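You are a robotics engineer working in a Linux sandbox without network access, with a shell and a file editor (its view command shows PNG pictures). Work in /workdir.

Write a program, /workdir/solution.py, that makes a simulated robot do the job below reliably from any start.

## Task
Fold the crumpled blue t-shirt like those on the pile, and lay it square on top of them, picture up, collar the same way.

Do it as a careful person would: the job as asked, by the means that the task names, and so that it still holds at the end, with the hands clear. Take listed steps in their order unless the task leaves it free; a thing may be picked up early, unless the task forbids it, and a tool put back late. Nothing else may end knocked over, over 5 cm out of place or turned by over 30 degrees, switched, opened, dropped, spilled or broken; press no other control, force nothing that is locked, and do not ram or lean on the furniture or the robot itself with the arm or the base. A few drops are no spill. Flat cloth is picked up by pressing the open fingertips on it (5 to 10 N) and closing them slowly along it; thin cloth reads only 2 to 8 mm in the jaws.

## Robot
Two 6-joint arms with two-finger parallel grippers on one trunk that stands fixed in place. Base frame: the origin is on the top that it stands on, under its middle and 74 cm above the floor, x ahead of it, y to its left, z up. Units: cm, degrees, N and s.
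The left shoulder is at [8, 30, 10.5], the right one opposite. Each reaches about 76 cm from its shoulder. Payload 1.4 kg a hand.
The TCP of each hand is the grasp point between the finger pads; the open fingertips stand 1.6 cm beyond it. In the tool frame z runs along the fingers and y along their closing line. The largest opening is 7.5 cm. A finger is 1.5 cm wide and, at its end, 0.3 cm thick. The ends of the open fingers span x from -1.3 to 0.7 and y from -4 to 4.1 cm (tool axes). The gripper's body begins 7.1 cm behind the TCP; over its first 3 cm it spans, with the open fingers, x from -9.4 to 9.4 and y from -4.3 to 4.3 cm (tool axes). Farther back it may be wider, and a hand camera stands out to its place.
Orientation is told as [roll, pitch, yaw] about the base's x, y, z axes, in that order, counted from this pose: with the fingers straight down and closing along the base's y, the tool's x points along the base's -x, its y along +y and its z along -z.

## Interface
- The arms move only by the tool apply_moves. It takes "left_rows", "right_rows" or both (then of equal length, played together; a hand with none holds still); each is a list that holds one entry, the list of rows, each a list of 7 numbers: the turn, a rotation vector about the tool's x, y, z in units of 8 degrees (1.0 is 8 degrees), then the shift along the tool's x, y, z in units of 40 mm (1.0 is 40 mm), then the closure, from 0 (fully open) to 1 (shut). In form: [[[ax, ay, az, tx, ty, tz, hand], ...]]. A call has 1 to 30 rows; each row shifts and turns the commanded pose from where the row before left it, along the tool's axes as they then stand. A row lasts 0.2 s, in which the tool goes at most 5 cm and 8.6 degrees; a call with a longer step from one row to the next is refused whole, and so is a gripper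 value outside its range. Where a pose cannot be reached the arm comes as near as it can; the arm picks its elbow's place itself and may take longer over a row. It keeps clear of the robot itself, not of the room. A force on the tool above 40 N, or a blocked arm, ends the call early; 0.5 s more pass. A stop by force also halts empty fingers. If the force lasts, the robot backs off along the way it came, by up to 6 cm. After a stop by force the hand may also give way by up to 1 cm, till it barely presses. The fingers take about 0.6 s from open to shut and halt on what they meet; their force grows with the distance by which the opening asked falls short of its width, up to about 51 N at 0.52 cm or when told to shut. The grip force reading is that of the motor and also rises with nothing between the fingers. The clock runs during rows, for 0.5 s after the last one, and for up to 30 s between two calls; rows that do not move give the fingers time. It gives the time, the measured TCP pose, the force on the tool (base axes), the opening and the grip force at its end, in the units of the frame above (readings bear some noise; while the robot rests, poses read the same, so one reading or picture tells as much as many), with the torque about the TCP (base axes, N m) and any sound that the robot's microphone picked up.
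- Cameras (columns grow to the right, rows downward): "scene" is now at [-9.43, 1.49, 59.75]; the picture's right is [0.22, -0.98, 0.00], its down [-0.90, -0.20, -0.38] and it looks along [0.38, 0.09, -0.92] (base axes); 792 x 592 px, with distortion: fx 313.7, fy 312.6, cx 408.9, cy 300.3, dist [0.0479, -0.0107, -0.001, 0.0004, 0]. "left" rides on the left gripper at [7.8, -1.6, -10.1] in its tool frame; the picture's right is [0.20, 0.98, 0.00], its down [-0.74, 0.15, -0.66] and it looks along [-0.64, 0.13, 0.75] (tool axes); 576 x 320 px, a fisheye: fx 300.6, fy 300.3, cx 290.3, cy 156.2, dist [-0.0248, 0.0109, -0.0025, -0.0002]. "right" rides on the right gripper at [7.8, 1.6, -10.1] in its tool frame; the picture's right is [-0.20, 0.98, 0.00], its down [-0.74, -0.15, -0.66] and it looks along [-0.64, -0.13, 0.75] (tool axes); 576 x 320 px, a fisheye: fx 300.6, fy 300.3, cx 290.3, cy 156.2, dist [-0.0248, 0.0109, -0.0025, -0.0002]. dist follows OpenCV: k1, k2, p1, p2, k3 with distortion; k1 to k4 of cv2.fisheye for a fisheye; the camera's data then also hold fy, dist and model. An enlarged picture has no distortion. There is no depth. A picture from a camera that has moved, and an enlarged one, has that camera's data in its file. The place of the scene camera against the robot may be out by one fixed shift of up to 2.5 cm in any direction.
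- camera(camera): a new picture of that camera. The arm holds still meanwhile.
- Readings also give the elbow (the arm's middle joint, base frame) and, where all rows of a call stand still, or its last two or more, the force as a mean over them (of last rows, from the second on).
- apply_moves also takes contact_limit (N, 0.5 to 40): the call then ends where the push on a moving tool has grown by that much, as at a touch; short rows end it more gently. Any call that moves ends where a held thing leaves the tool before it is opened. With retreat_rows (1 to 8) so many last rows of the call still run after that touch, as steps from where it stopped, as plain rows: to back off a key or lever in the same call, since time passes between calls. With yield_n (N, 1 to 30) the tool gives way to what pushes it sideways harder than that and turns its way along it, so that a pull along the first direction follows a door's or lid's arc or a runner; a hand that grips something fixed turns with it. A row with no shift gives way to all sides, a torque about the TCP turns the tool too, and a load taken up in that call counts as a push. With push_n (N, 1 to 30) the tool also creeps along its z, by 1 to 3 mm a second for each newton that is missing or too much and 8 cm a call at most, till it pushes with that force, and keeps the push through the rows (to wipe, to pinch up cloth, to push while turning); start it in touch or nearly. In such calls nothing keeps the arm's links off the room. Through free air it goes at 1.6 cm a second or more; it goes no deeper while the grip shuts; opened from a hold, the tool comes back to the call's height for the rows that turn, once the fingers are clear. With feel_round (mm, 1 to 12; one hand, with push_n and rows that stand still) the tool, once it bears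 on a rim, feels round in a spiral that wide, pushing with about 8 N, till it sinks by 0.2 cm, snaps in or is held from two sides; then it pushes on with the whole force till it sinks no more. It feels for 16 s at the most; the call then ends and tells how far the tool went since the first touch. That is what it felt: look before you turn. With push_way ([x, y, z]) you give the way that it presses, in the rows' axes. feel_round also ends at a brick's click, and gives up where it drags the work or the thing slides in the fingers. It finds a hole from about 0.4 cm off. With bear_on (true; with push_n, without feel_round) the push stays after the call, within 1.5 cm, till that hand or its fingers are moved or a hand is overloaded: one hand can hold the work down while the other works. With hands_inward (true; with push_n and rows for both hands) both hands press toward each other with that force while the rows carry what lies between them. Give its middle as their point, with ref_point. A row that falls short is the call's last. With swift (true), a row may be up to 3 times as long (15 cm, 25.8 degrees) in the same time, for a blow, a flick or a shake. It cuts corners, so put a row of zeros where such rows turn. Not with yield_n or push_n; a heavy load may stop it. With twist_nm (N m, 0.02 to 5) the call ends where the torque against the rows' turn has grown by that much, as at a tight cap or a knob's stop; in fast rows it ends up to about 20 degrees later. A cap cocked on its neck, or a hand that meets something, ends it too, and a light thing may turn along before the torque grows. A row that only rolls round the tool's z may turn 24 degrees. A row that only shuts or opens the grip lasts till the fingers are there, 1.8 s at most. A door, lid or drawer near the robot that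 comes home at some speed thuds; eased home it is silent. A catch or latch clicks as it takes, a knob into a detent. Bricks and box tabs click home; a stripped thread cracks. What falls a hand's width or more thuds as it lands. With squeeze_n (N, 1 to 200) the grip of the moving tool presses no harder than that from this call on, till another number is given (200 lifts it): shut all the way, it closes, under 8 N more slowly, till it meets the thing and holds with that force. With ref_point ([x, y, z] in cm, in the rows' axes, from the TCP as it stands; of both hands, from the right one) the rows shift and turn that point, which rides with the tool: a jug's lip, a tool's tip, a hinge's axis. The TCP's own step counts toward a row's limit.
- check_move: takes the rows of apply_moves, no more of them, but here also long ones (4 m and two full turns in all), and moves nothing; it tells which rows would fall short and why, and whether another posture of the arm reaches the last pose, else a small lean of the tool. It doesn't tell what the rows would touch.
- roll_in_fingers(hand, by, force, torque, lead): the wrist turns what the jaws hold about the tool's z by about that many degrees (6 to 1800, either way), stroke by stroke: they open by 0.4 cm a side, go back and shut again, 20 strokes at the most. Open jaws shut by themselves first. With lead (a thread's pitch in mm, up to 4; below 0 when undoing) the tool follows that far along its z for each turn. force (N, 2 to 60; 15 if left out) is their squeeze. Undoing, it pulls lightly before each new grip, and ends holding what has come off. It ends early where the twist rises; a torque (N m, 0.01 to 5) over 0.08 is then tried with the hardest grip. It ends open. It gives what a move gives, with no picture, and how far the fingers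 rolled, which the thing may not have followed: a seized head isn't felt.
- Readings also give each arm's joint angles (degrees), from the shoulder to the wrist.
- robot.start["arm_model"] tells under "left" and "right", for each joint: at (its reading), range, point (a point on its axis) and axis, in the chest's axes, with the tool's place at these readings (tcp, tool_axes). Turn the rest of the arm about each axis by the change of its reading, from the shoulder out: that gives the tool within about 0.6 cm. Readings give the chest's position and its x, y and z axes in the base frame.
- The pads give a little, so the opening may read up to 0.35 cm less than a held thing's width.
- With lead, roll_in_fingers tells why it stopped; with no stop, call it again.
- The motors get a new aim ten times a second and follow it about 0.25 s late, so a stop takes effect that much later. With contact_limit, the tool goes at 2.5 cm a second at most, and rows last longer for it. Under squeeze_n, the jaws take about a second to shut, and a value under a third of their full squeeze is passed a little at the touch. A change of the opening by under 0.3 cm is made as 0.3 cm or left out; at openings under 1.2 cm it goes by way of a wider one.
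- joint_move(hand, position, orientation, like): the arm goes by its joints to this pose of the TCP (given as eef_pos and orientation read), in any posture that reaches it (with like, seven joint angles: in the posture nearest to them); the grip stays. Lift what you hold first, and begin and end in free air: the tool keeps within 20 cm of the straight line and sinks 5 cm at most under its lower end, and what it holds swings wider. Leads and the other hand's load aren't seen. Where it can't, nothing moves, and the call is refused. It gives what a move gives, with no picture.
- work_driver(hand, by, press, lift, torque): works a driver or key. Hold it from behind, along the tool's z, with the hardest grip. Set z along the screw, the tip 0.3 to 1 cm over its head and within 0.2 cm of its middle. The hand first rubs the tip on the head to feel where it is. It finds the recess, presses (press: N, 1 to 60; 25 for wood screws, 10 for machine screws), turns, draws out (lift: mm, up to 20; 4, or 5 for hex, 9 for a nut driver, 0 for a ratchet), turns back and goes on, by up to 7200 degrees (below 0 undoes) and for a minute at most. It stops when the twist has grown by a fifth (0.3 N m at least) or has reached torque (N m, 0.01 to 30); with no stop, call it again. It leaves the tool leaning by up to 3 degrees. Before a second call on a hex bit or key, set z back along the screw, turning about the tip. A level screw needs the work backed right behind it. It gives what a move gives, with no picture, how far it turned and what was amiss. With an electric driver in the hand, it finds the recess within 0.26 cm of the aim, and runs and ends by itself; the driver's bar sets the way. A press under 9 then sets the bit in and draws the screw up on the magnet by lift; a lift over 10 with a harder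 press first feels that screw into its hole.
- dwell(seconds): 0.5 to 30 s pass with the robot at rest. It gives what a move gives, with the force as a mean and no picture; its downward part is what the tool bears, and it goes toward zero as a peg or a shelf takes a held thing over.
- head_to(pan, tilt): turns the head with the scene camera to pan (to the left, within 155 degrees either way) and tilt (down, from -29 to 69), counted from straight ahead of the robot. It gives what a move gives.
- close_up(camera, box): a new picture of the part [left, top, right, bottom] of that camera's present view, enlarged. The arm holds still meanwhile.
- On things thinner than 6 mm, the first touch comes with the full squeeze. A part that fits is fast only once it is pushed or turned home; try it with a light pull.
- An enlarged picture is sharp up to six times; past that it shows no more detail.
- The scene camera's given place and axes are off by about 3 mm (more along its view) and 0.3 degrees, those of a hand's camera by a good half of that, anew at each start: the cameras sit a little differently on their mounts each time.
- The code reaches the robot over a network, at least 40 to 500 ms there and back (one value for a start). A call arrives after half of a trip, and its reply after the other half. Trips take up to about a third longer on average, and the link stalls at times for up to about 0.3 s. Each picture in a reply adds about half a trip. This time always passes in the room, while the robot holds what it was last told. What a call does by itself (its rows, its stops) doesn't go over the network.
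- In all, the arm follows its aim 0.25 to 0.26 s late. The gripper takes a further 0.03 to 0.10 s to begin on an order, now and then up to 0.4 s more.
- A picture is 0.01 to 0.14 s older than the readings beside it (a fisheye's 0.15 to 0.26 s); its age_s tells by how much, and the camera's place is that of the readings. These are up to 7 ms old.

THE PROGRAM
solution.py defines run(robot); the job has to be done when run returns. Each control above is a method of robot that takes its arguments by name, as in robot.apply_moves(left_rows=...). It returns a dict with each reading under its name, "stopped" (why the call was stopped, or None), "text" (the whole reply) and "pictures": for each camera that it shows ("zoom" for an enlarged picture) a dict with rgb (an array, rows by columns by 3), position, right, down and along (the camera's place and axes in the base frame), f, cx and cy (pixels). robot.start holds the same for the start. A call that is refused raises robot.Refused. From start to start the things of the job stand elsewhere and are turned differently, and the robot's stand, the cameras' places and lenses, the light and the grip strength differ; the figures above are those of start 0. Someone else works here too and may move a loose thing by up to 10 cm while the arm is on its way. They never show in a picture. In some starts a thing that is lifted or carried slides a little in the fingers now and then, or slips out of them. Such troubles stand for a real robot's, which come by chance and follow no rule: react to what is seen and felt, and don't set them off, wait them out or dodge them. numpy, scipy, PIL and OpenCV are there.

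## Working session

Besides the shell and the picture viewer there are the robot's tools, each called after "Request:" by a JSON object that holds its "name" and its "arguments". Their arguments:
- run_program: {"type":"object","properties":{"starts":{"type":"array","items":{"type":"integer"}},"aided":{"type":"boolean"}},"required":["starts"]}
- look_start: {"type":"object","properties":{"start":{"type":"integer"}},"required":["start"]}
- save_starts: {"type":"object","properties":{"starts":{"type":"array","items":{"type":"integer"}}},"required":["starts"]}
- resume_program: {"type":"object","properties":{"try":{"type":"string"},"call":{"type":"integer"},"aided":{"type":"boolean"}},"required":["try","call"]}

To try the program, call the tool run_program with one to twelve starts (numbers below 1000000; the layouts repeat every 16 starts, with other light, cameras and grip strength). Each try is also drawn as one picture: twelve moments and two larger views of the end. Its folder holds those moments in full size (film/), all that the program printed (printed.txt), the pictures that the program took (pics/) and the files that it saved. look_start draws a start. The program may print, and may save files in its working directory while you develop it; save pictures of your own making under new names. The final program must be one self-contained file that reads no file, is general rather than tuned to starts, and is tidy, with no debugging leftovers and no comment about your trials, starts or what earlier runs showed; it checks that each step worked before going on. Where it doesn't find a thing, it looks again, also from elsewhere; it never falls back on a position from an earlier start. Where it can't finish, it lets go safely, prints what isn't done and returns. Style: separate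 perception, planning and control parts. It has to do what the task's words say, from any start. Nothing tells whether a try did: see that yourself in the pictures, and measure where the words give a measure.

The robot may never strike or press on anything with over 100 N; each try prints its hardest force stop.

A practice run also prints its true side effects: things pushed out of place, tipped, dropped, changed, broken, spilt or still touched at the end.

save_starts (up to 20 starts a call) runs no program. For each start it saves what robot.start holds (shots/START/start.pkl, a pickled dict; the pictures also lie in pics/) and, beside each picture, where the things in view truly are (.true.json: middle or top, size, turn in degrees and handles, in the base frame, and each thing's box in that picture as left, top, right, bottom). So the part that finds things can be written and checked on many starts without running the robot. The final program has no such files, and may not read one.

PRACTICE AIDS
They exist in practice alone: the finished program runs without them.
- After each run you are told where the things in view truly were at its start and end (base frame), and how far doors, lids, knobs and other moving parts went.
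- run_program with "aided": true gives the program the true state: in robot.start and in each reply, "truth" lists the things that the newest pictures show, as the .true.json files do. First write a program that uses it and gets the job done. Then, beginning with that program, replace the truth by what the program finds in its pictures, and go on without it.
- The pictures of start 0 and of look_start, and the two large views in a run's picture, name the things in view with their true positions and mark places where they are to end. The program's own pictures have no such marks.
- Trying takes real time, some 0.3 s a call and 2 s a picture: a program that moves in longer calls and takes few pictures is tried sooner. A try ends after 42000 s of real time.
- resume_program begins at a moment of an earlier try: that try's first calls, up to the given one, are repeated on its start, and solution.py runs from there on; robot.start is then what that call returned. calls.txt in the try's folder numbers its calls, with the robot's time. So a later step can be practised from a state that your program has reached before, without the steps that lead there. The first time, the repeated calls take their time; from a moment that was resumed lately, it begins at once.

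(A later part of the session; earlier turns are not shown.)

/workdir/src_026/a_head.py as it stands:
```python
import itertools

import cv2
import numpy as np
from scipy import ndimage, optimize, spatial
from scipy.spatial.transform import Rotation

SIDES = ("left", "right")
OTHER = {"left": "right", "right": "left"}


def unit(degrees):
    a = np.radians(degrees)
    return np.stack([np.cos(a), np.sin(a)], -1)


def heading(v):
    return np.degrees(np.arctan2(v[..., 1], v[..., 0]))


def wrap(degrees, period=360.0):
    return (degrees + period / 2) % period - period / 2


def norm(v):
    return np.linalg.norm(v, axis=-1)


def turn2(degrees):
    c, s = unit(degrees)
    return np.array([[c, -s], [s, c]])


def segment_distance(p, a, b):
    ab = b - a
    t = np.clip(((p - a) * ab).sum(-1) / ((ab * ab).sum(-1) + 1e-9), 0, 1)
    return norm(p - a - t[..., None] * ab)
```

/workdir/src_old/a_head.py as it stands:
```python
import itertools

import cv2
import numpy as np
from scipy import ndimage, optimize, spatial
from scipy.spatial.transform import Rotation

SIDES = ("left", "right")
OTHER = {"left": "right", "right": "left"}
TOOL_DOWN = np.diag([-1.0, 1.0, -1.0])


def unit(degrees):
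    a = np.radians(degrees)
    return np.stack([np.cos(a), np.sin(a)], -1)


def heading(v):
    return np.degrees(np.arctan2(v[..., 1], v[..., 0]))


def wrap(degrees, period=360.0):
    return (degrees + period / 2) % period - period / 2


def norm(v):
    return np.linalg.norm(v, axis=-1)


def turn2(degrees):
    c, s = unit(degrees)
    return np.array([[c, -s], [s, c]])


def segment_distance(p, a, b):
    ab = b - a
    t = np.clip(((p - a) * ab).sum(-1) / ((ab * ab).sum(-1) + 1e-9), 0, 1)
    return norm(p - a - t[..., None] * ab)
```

View /workdir/pics/t.png

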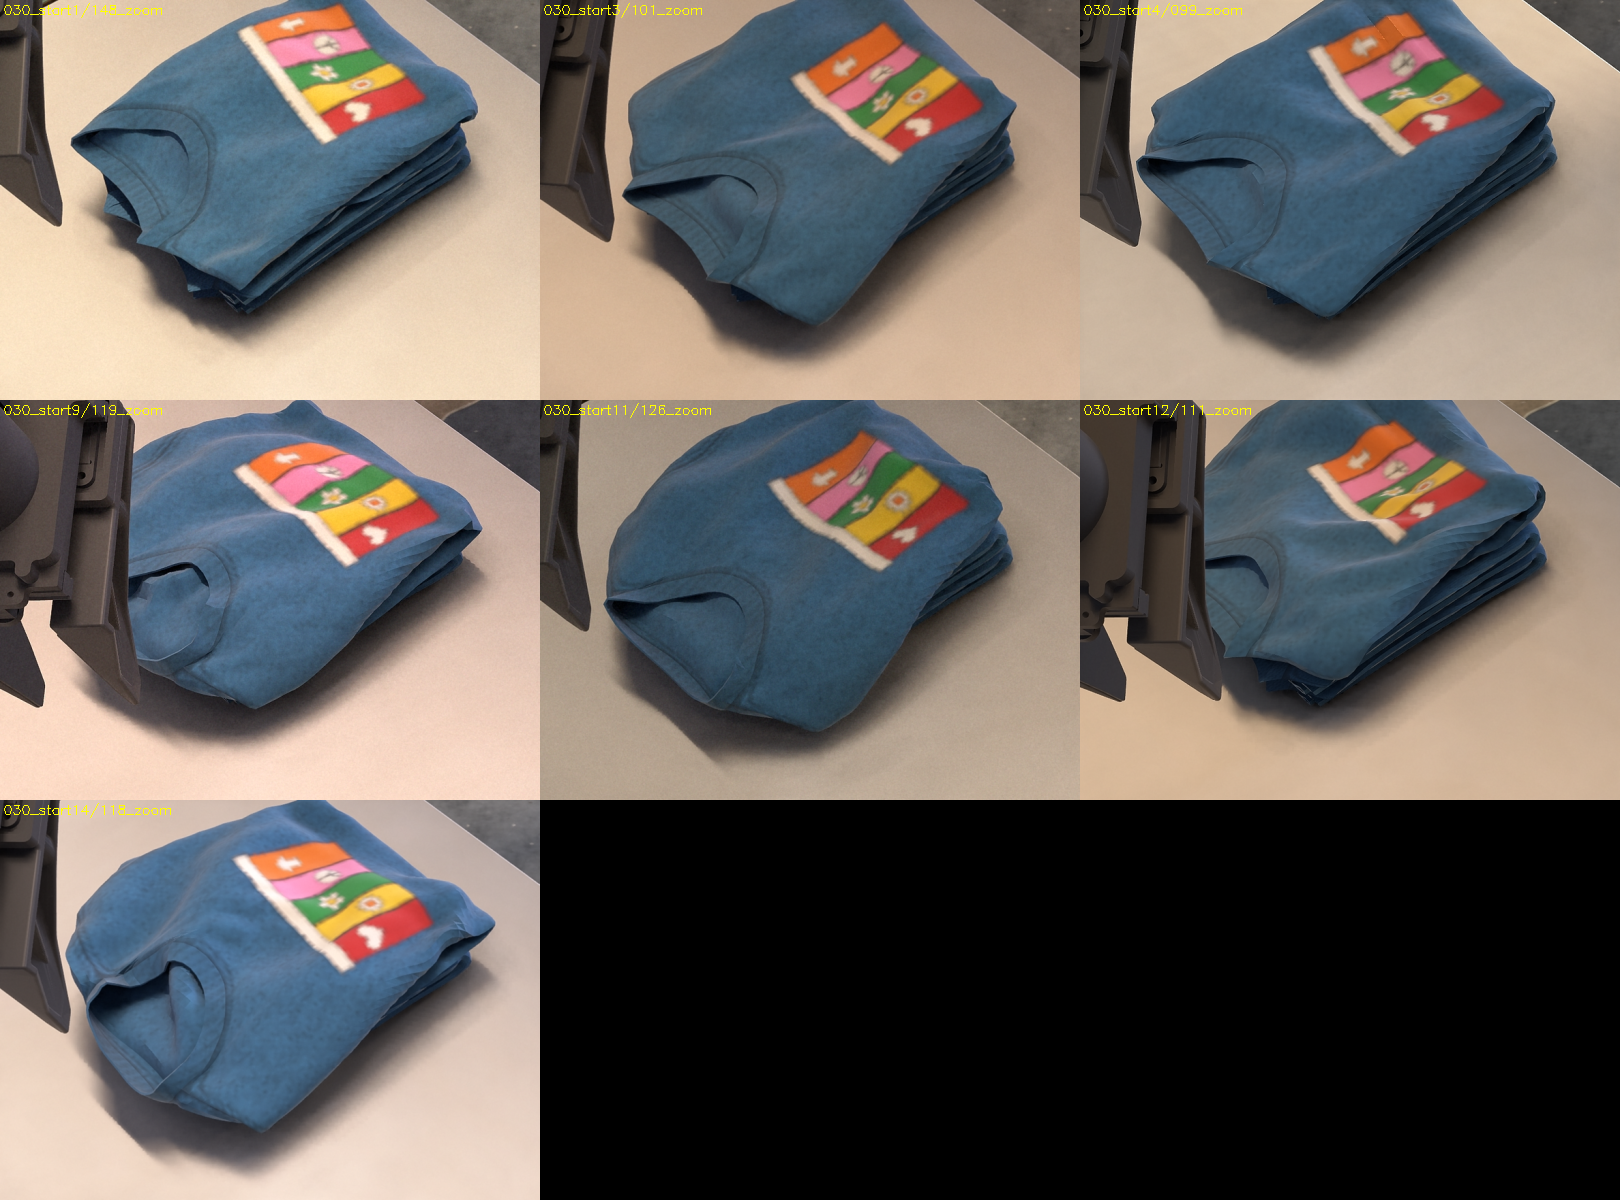

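```bash
cd /workdir && for s in 1 3 4 9 10 11 12 14; do echo "--- $s $(tail -2 runs/030_start$s/log.txt | grep -o 'w=[0-9]*' | tail -1)"; sed -n '/== . strip/,/stack>release/p' runs/030_start$s/log.txt | grep -v "^==" | sed -E 's/w=[0-9]+ //; s/ e\[[^]]*\]//g; s/ open.*//; s/t=[0-9.]+ //; s/ +/ /g' | sed -n '3,10p' | paste - - | cut -c1-260; done
```

```text
--- 1 w=1950
[pinch>press_and_close] | l [31.9 1.6 0.6] a[ -1 -10 0] F7.1 w0.64 | r [19.3 2.5 0.9] a[-10 35 0] F6.2 w0.52 	 H[[22.1,-13.4,0.9],[32.9,-16.0,0.2]] S[[29.9,7.5,0.5],[28.8,13.4,1.6]] N[29.0,20.7,0.4]
[stack>move] | l [32. 1.6 23. ] a[ 5 9 -22] F-2.1 w0.64 | r [18.8 1.7 23.3] a[ 7 54 2] F-1.8 w0.52 	 H[[24.1,-1.2,7.7],[32.2,-2.6,5.1]] S[[29.0,-2.2,10.5],[28.1,4.4,9.2]] N[27.7,4.4,3.5]
[stack>move] | l [41.5 38.6 28.2] a[ 52 16 -29] F-1.6 w0.64 | r [32.4 28.6 28.1] a[52 68 9] F-1.4 w0.48 	 H[[39.1,31.8,12.4],[45.9,37.5,10.8]] S[[43.2,35.1,16.0],[37.6,38.1,14.4]] N[37.5,38.1,8.6]
[stack>move] | l [58. 24.4 7.5] a[45 27 0] F-2.0 w0.64 | r [48. 15. 6.9] a[42 54 0] F0.4 w0.48 	 H[[41.8,27.3,4.7],[51.9,34.7,4.1]] S[[49.4,28.1,5.1],[45.6,30.7,6.0]] N[41.7,34.9,4.3]
--- 3 w=1321
[pinch>press_and_close] | l [32.7 1.4 0.4] a[ -5 -10 0] F4.9 w0.58 | r [19.2 2.9 0.9] a[-9 40 0] F8.0 w0.4 	 H[[20.5,-13.4,0.2],[30.3,-15.0,0.2]] S[[30.0,11.3,0.1],[31.6,13.9,1.1]] N[25.6,21.7,0.2]
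[stack>move] | l [32.8 1.6 23.2] a[ -4 6 -29] F0.0 w0.5 | r [18.7 2.7 23.7] a[ 4 56 6] F-2.2 w0.32 	 H[[20.9,1.1,5.0],[33.8,-0.2,5.7]] S[[28.3,0.9,8.6],[26.5,2.1,7.9]] N[23.1,4.5,3.2]
[stack>move] | l [42.2 39.2 28.1] a[ 50 19 -28] F-1.5 w0.5 | r [31.8 28.4 28.5] a[50 68 8] F-1.1 w0.32 	 H[[34.5,30.7,9.7],[44.3,40.2,10.6]] S[[40.1,36.5,13.2],[37.6,34.3,12.4]] N[33.7,34.0,8.2]
[stack>move] | l [58.6 24.6 7.6] a[ 48 1 -20] F-0.2 w0.47 | r [47.3 14.1 7.3] a[45 44 0] F1.0 w0.32 	 H[[38.5,27.3,5.5],[50.8,36.3,2.1]] S[[46.5,30.8,4.7],[41.8,30.9,4.4]] N[38.4,32.7,4.3]
--- 4 w=1251
[pinch>press_and_close] | l [31.5 2. 0.6] a[ -3 -10 0] F5.6 w0.6 | r [19.3 2.9 1. ] a[-10 38 0] F6.7 w0.62 	 H[[18.3,-13.0,1.2],[30.8,-15.4,0.2]] S[[31.4,10.3,0.1],[28.4,15.7,1.1]] N[27.3,21.7,0.2]
[stack>move] | l [31.8 1.5 23. ] a[ 0 2 -30] F0.7 w0.48 | r [18.7 2.2 23.1] a[ 4 54 6] F-1.2 w0.62 	 H[[20.9,0.9,6.8],[34.3,-2.2,6.1]] S[[30.8,-1.3,8.4],[25.7,-0.1,8.4]] N[25.2,5.7,2.7]
[stack>move] | l [42. 38.9 28.1] a[ 50 19 -27] F-2.3 w0.48 | r [32.4 29.2 28.3] a[50 69 9] F-0.5 w0.6 	 H[[35.4,31.5,12.1],[47.3,41.2,12.2]] S[[44.3,39.2,14.0],[39.3,34.6,14.1]] N[35.0,37.7,8.1]
[stack>move] | l [57.9 24.2 7.9] a[41 22 -1] F-0.9 w0.48 | r [47.2 15. 6.4] a[40 60 1] F0.0 w0.6 	 H[[40.1,27.8,4.4],[53.4,35.2,0.2]] S[[50.1,33.5,4.8],[43.3,30.8,4.4]] N[39.6,35.0,4.7]
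--- 9 w=1420
[pinch>press_and_close] | l [34.7 3.7 0.3] a[ -4 -10 0] F5.6 w0.34 | r [21.6 6.2 0.9] a[-4 42 0] F4.3 w0.44 	 H[[25.7,-11.7,0.2],[28.9,-11.8,0.2]] S[[34.5,14.6,0.1],[32.7,17.5,2.2]] N[27.8,25.5,0.3]
[stack>move] | l [35.1 3.9 23.1] a[ 2 12 -22] F-1.6 w0.34 | r [20.7 5.1 23.1] a[ 2 54 5] F-1.7 w0.44 	 H[[25.9,1.2,4.8],[35.7,0.5,4.1]] S[[37.6,0.6,8.4],[30.0,5.8,7.7]] N[27.7,7.3,0.5]
[stack>move] | l [48.9 46.3 28.1] a[ 55 29 -24] F-3.3 w0.34 | r [39. 35.6 28.2] a[53 90 6] F-2.4 w0.44 	 H[[44.8,37.1,8.4],[53.5,45.1,8.8]] S[[54.0,46.4,13.2],[44.1,42.9,11.5]] N[43.1,42.8,4.4]
[stack>move] | l [65.8 32.9 8.6] a[ 53 12 -31] F1.0 w0.34 | r [55.1 21.5 7.9] a[48 59 0] F0.3 w0.44 	 H[[46.4,34.0,4.3],[56.3,41.5,4.7]] S[[60.9,41.4,0.1],[48.5,36.4,5.8]] N[43.1,40.1,5.9]
--- 10 
[pinch>press_and_close] | l [32.1 4.3 0.7] a[ -2 -10 0] F6.8 w0.7 | r [21.1 5.1 1.6] a[-2 42 0] F8.3 w0.55 	 H[[22.0,-12.7,0.2],[31.3,-12.0,0.2]] S[[30.8,17.3,0.9],[32.6,15.1,2.3]] N[27.7,23.7,0.2]
[stack>move] | l [31.8 3.8 23.6] a[ 10 7 -23] F-1.2 w0.67 | r [20. 4.8 22.5] a[ 6 55 1] F-2.7 w0.55 	 H[[22.3,2.5,4.3],[32.1,0.4,6.9]] S[[30.8,1.7,7.5],[33.3,4.9,9.4]] N[31.3,6.8,2.7]
[stack>move] | l [47.2 43.9 28.1] a[ 50 23 -32] F-2.5 w0.67 | r [39.5 35.6 28.5] a[56 91 5] F-1.8 w0.55 	 H[[44.0,38.2,9.5],[50.4,43.8,11.4]] S[[48.1,42.9,11.8],[46.3,46.1,13.6]] N[44.9,45.7,7.4]
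[stack>move] STOP stopped in row 21 (right hand): the arm was blocked (hand on the other arm); the commanded pose is now the measured one | l [64.3 32.1 8.7] a[48 43 -1] F6.2 w0.63 | r [56.7 22. 8.2] a[46 61 0] F-3.2 w0.55 	 H[[46.7,31.5,4.9],[55.3,41.1,4.7]] 
--- 11 w=1702
 H[[18.0,-20.3,0.6],[29.1,-20.4,0.2]] S[[31.4,8.3,0.1],[28.4,13.3,2.0]] N[26.1,20.8,0.2]	[pinch>press_and_close] | l [32.2 -3.4 0.5] a[ -6 -10 0] F6.5 w0.34 | r [18.3 -0.7 0.5] a[-17 28 0] F7.2 w0.34 
 H[[16.8,-18.3,0.9],[29.3,-19.2,0.2]] S[[31.6,6.9,0.1],[28.4,11.5,1.6]] N[26.1,18.9,0.3]	[stack>move] | l [32.4 -3.1 23.1] a[ 2 11 -23] F1.0 w0.31 | r [17.9 -1.2 23.5] a[ 4 51 7] F-1.2 w0.34 
 H[[19.9,-1.9,5.7],[34.5,-4.6,5.3]] S[[38.1,-6.8,8.9],[25.3,-0.9,8.7]] N[21.8,2.1,2.2]	[stack>move] | l [42.4 39.4 28.5] a[ 52 18 -27] F-2.3 w0.31 | r [32. 28. 28.5] a[52 67 9] F-1.1 w0.31 
 H[[34.8,30.1,11.3],[45.0,40.2,11.0]] S[[48.3,42.2,14.5],[36.0,34.4,13.9]] N[32.3,33.4,7.6]	[stack>move] | l [58.6 24.7 7.2] a[43 22 -3] F0.8 w0.31 | r [47.7 13.8 5.9] a[46 51 0] F0.2 w0.31 
--- 12 w=1381
[pinch>press_and_close] | l [33.3 2.4 0.9] a[ -4 -10 0] F6.0 w0.53 | r [19.3 3. 0.8] a[-8 41 0] F7.2 w0.41 	 H[[19.0,-14.8,0.3],[30.2,-14.3,0.2]] S[[31.9,13.2,0.1],[30.2,14.4,1.7]] N[27.7,22.5,0.2]
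[stack>move] | l [33.5 2. 23.1] a[ -1 9 -25] F-1.0 w0.52 | r [18.6 3.2 23.6] a[ 3 51 8] F0.2 w0.34 	 H[[17.2,3.2,3.9],[38.1,-5.0,9.0]] S[[35.9,-2.3,8.1],[24.7,1.8,8.5]] N[25.6,5.4,2.7]
[stack>move] | l [48.9 46.5 28.5] a[ 52 28 -28] F0.1 w0.52 | r [38.7 35. 27.9] a[54 89 10] F-1.6 w0.34 	 H[[38.7,35.9,9.3],[56.3,47.7,15.4]] S[[53.4,49.3,14.8],[44.3,40.9,14.5]] N[41.4,44.2,8.5]
[stack>move] | l [66. 32.2 7.2] a[33 37 -2] F2.4 w0.52 | r [54.5 21.1 8.1] a[47 58 1] F-1.6 w0.34 	 H[[43.1,33.1,4.3],[64.6,39.2,0.2]] S[[63.7,42.4,0.2],[52.1,36.2,5.9]] N[46.9,41.1,4.3]
--- 14 w=1491
[pinch>press_and_close] | l [31.3 -3.1 0.4] a[ 0 -14 0] F3.7 w0.34 | r [18.1 -2.7 0.9] a[ 6 19 0] F12.3 w0.53 	 H[[22.9,-16.4,2.3],[32.8,-14.3,0.6]] S[[30.8,6.5,0.1],[28.5,7.9,2.5]] N[24.8,16.5,0.2]
 audit trouble 13.7 at row 4 of 17	[stack>move] | l [31.6 -3.6 23.1] a[ 1 -2 -34] F-1.6 w0.34 | r [17.7 -3.8 23.7] a[ 2 46 10] F-2.1 w0.49 
 H[[19.0,-8.9,6.2],[33.4,-8.9,4.3]] S[[33.0,-5.6,8.3],[24.0,-6.1,6.4]] N[24.2,-0.3,0.6]	[stack>move] | l [42.2 39. 28.1] a[ 49 22 -23] F-3.1 w0.34 | r [32.2 29. 28.1] a[49 69 11] F-1.8 w0.49 
 H[[36.7,26.4,9.9],[48.7,37.2,9.5]] S[[46.2,40.8,13.6],[38.2,32.0,10.2]] N[34.5,37.1,4.7]	[stack>move] | l [58.2 24.7 7.7] a[39 24 -1] F0.7 w0.34 | r [47.8 14.6 8.4] a[45 54 1] F0.5 w0.49 
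```

```bash
cd /workdir && python3 dev/zoom.py 3 10 10 -25 42 30 030_start{1,10}:7 030_start{3,4}:5 030_start{9,11,12,14}:6
```

```text
(no output)
```

View /workdir/pics/t.png

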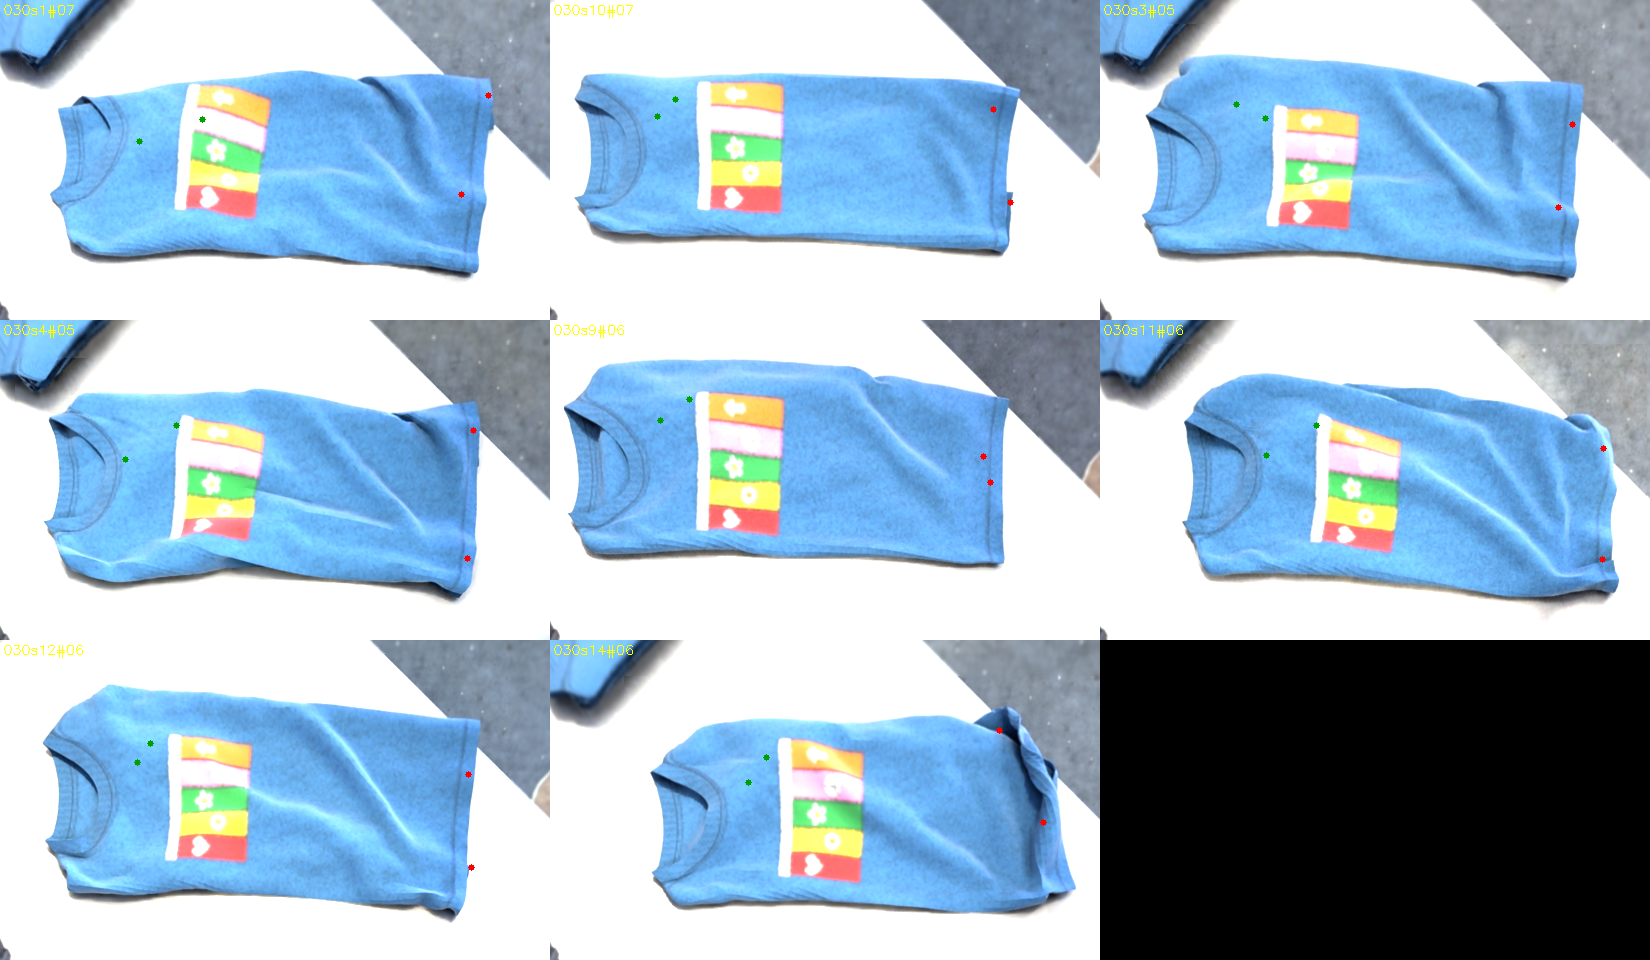

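```bash
cd /workdir; ls; wc -l src/*.py dev/*; cat src/a_head.py src/b_view.py
```

```text
__pycache__
dev
pics
runs
shots
solution.py
src
src_026
src_old
start0
    41 src/a_head.py
   197 src/b_view.py
   125 src/c_shirt.py
   171 src/d_motion.py
   154 src/d_steps.py
   174 src/e_control.py
   174 src/g_job.py
   120 dev/base.py
    71 dev/devtools.py
    20 dev/e1.py
    11 dev/e10.py
    45 dev/e11.py
     9 dev/e12.py
     6 dev/e13.py
    14 dev/e14.py
     9 dev/e15.py
    13 dev/e16.py
    12 dev/e17.py
    37 dev/e2.py
    29 dev/e3.py
    12 dev/e4.py
     6 dev/e5.py
     8 dev/e6.py
    11 dev/e7.py
     9 dev/e8.py
    14 dev/e9.py
     7 dev/ed.py
    10 dev/fakeroom.py
    30 dev/fitcol.py
    34 dev/fitcol2.py
    35 dev/fitcol3.py
    35 dev/geo.py
    14 dev/heap.py
    16 dev/hemfeat.py
    26 dev/kin.py
   146 dev/lib.py
   332 dev/lib2.py
     4 dev/mk.sh
    37 dev/mock.py
    16 dev/mont.py
    15 dev/per.py
    13 dev/pl.py
     9 dev/res.py
    47 dev/see.py
     0 dev/shifts.json
     3 dev/show.sh
     2 dev/sum.sh
    13 dev/tv.py
     1 dev/x.py
    27 dev/zoom.py
  2364 total
import itertools
import re
from collections import namedtuple

import cv2
import numpy as np
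from scipy import ndimage, optimize, spatial
from scipy.spatial.transform import Rotation

SIDES = ("left", "right")
OTHER = {"left": "right", "right": "left"}


def unit(degrees):
    a = np.radians(degrees)
    return np.stack([np.cos(a), np.sin(a)], -1)


def heading(v):
    return np.degrees(np.arctan2(v[..., 1], v[..., 0]))


def wrap(degrees, period=360.0):
    return (degrees + period / 2) % period - period / 2


def norm(v):
    return np.linalg.norm(v, axis=-1)


def turn2(degrees):
    c, s = unit(degrees)
    return np.array([[c, -s], [s, c]])


def segment_distance(p, a, b):
    ab = b - a
    t = np.clip(((p - a) * ab).sum(-1) / ((ab * ab).sum(-1) + 1e-9), 0, 1)
    return norm(p - a - t[..., None] * ab)


# ======================================================================
# Perception: pictures, table and pile
# ======================================================================

PRINT_SIZE = np.array([12.4, 8.3])
PRINT_HUES = ((355, 12), (47, 12), (135, 30), (322, 18), (21, 12))
FOLDED_HEIGHT = 2.1
ROUNDED_EDGE = 1.0


def project(picture, points):
    offset = points - picture["position"]
    depth = np.maximum(offset @ picture["along"], 1e-3)
    return np.stack([picture["cx"] + picture["f"] * (offset @ picture["right"]) / depth,
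                     picture["cy"] + picture["f"] * (offset @ picture["down"]) / depth], -1)


def raised(xy, z):
    return np.concatenate([xy, np.full(np.shape(xy)[:-1] + (1,), z)], -1)


def sample(image, index):
    return ndimage.map_coordinates(image, np.moveaxis(index, -1, 0), order=1, mode="nearest")


def disc(radius):
    return cv2.getStructuringElement(cv2.MORPH_ELLIPSE, (2 * max(1, round(radius)) + 1,) * 2)


def morph(mask, operation, radius):
    return cv2.morphologyEx(mask.astype(np.uint8), operation, disc(radius)) > 0


def blobs(mask, least):
    """The connected parts of a mask that have so many pixels, the largest first."""
    labels, _ = ndimage.label(mask)
    sizes = np.bincount(labels.ravel())
    return [labels == k for k in np.argsort(-sizes) if k and sizes[k] >= least]


def camera_shift(picture):
    """The error of the camera's given place, from the inner ends of the arms' foot plates."""
    grey = cv2.GaussianBlur(np.log(picture["rgb"].mean(2).astype(np.float32) + 20), (0, 0), 1.2)
    along, across = np.linspace(20.8, 24.5, 6), np.linspace(3.5, 8.5, 12)
    edge = [(2.5, y, 0.0, -1, 0) for y in along] + [(9.5, y, 0.4, 1, 0) for y in along] + [(x, 20.0, 0.0, 0, -1) for x in across]
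    edge = np.vstack([edge, np.array(edge) * [1, -1, 1, 1, -1]])
    points, normals = edge[:, :3], raised(edge[:, 3:], 0.0)

    def contrast(shift, reach):
        outer, inner = (sample(grey, project(picture, points + k * reach * normals - shift[..., None, :])[..., ::-1]) for k in (1, -1))
        return np.minimum(outer - inner, 1.0).mean(-1)

    best = np.zeros(3)
    for span, reach in ((3.6, 0.35), (0.6, 0.1)):
        steps = np.linspace(-span, span, 25)
        shifts = best + np.stack(np.meshgrid(steps, steps, steps), -1).reshape(-1, 3)
        best = shifts[contrast(shifts, reach).argmax()]
    return best if contrast(best, 0.3) > 0.4 else None


def rectify(picture, low, high, scale, z):
    """The picture as if taken from straight above the level z: the places of its pixels and their colours."""
    xy = np.asarray(low, float) + np.moveaxis(np.indices((np.subtract(high, low) * scale).astype(int)), 0, -1) / scale
    pixels = project(picture, raised(xy, z)).astype(np.float32)
    smooth = cv2.GaussianBlur(picture["rgb"].astype(np.float32), (0, 0), 0.7)
    return xy, cv2.remap(smooth, pixels[..., 0], pixels[..., 1], cv2.INTER_LINEAR)


class Table:
    """The colour of the table's top and its free edge."""

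    LOW, HIGH = np.array([15.0, -40.0]), np.array([75.0, 38.0])

    def __init__(self, picture):
        xy, rgb = rectify(picture, self.LOW, self.HIGH, 4, 0.0)
        near = norm(xy - [15, 0]) < 22
        light = rgb.sum(-1) >= 0.72 * np.percentile(rgb[near].sum(-1), 95)
        self.white = np.median(rgb[near & light], 0)
        colour = rgb / self.white
        bare = morph((colour.min(-1) > 0.8 * colour.max(-1)) & (colour.max(-1) > 0.55), cv2.MORPH_OPEN, 4)
        points = np.vstack([xy[part] for part in blobs(bare, 100) if (part & near).any()])
        hull = spatial.ConvexHull(points)
        ends = points[hull.simplices]
        border = ((ends < self.LOW + 0.5).all(1) | (ends > self.HIGH - 0.8).all(1)).any(1)
        self.edge = hull.equations[np.argmax(norm(ends[:, 0] - ends[:, 1]) / (1 + 100 * border))]

    def margin(self, xy):
        """How far inside of the free edge these places are."""
        return -(xy @ self.edge[:2] + self.edge[2])


class TopView:
    """Colours, against the table's own, as seen from straight above. The first index runs along x, the second along y."""

    def __init__(self, picture, table, low, high, scale, z):
        self.low, self.scale, self.z, self.eye = np.array(low, float), scale, z, picture["position"]
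        self.xy, rgb = rectify(picture, low, high, scale, z)
        self.colour = (rgb / table.white).astype(np.float32)
        self.hue, self.saturation, self.value = np.moveaxis(cv2.cvtColor(self.colour, cv2.COLOR_RGB2HSV), -1, 0)
        red, green, blue = np.moveaxis(cv2.GaussianBlur(self.colour, (0, 0), 0.08 * scale), -1, 0)
        self.blue = morph((blue > 1.58 * red + 0.005) & (green > 1.22 * red) & (blue > 1.12 * green), cv2.MORPH_OPEN, 0.2 * scale)
        dyed = (self.saturation > 0.3) & (self.value > 0.25) & ~self.blue & (table.margin(self.xy) > 0.5)
        self.dyed = morph(dyed & (ndimage.distance_transform_edt(~self.blue) < 6 * scale), cv2.MORPH_OPEN, 0.3 * scale)
        bar = morph(self.dyed, cv2.MORPH_DILATE, 2 * scale) & morph(self.blue | self.dyed, cv2.MORPH_CLOSE, 1.2 * scale)
        self.cloth = ndimage.binary_fill_holes(self.blue | self.dyed | bar)

    def at(self, image, xy):
        return sample(image.astype(np.float32), (xy - self.low) * self.scale)

    def on_level(self, xy, z):
        """Where the things that show at xy stand, if they are at the height z."""
        return self.eye[:2] + (xy - self.eye[:2]) * (self.eye[2] - z) / (self.eye[2] - self.z)

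    def patches(self, mask, area):
        return blobs(mask, area * self.scale ** 2)


class Print:
    """What shows of the picture on a shirt: five stripes, red at the left as the collar points up."""

    def __init__(self, view, cloth):
        stripes = [cloth & ~view.blue & (view.saturation > 0.25) & (view.value > 0.25) & (np.abs(wrap(view.hue - hue)) < reach)
                   for hue, reach in PRINT_HUES]
        stripes = [morph(stripe, cv2.MORPH_OPEN, 0.2 * view.scale) for stripe in stripes]
        self.stripes = {k: view.xy[s].mean(0) for k, s in enumerate(stripes) if s.sum() > 1.5 * view.scale ** 2}
        self.up = self.centre = None
        self.whole = False
        if len(self.stripes) < 2:
            return
        self.up = float(heading(np.polyfit(list(self.stripes), np.array(list(self.stripes.values())), 1)[0])) + 90
        patch = blobs(morph(cloth & ~view.blue, cv2.MORPH_OPEN, 0.4 * view.scale), 0)
        if not patch:
            return
        points = view.xy[max(patch, key=lambda part: (part & np.any(stripes, 0)).sum())]
        self.centre, self.area = points.mean(0), len(points) / view.scale ** 2
        self.whole = len(self.stripes) >= 4 and self.area > 0.85 * PRINT_SIZE.prod()
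        if self.whole:
            self.up += min(np.arange(-10, 10, 0.25), key=lambda a: self.extent(points, self.up + a).prod())
        self.size = self.extent(points, self.up)

    @staticmethod
    def extent(points, up):
        return np.ptp(np.percentile(points @ turn2(up - 90), [2, 98], axis=0), axis=0) / 0.96


class Pile:
    """The stack of folded shirts: the middle of its top, its size and height, and the heading of its collar."""

    def __init__(self, view, cloth, picture):
        self.up, self.axes = picture.up, turn2(picture.up - 90)
        rise = view.z + (view.eye[2] - view.z) * (1 - PRINT_SIZE[0] / picture.size[0])
        self.height = FOLDED_HEIGHT * max(1, round(rise / FOLDED_HEIGHT))
        foot, top = (view.on_level(view.xy[cloth], z) @ self.axes for z in (0.5, self.height - 0.7))
        low = np.maximum(*(np.percentile(points, 0.3, axis=0) for points in (foot, top)))
        high = np.minimum(*(np.percentile(points, 99.7, axis=0) for points in (foot, top)))
        self.print_centre = view.on_level(picture.centre, self.height)
        middle = (low + high) / 2
        middle[0] = (middle[0] + self.print_centre @ self.axes[:, 0]) / 2
        self.centre, self.size = self.axes @ middle, high - low + 2 * ROUNDED_EDGE
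        self.shadow = spatial.ConvexHull(view.on_level(view.xy[cloth], 0.0)).equations

    def distance(self, xy):
        """How far outside of the pile's foot these places are."""
        beyond = np.abs((xy - self.centre) @ self.axes) - self.size / 2
        return norm(np.maximum(beyond, 0)) + np.minimum(beyond.max(-1), 0)

    def hides(self, xy, reach):
        """Whether the pile shows at these places of the table's top, or within reach of them."""
        return (xy @ self.shadow[:, :2].T + self.shadow[:, 2]).max(-1) < reach


def find_pile(view):
    """The small patch of cloth that shows its whole print."""
    for cloth in view.patches(view.cloth, 250):
        picture = Print(view, cloth)
        if picture.whole:
            pile = Pile(view, cloth, picture)
            if pile.size.max() < 27 and pile.size[0] < 0.92 * pile.size[1]:
                return pile
    return None


class Room:
    """What the arms have to keep clear of. A wall is reckoned with behind the table."""

    TABLE_DEPTH = 75.0

    def __init__(self):
        self.table = self.pile = None

    def floor(self, xy):
        if self.pile is None:
            return np.zeros(np.shape(xy)[:-1])
        return self.pile.height * np.clip(1 - self.pile.distance(xy) / 1.5, 0, 1)

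    def wall_distance(self, xy):
        return self.TABLE_DEPTH - (self.table.margin(xy) if self.table else 0 * xy[..., 0])
```

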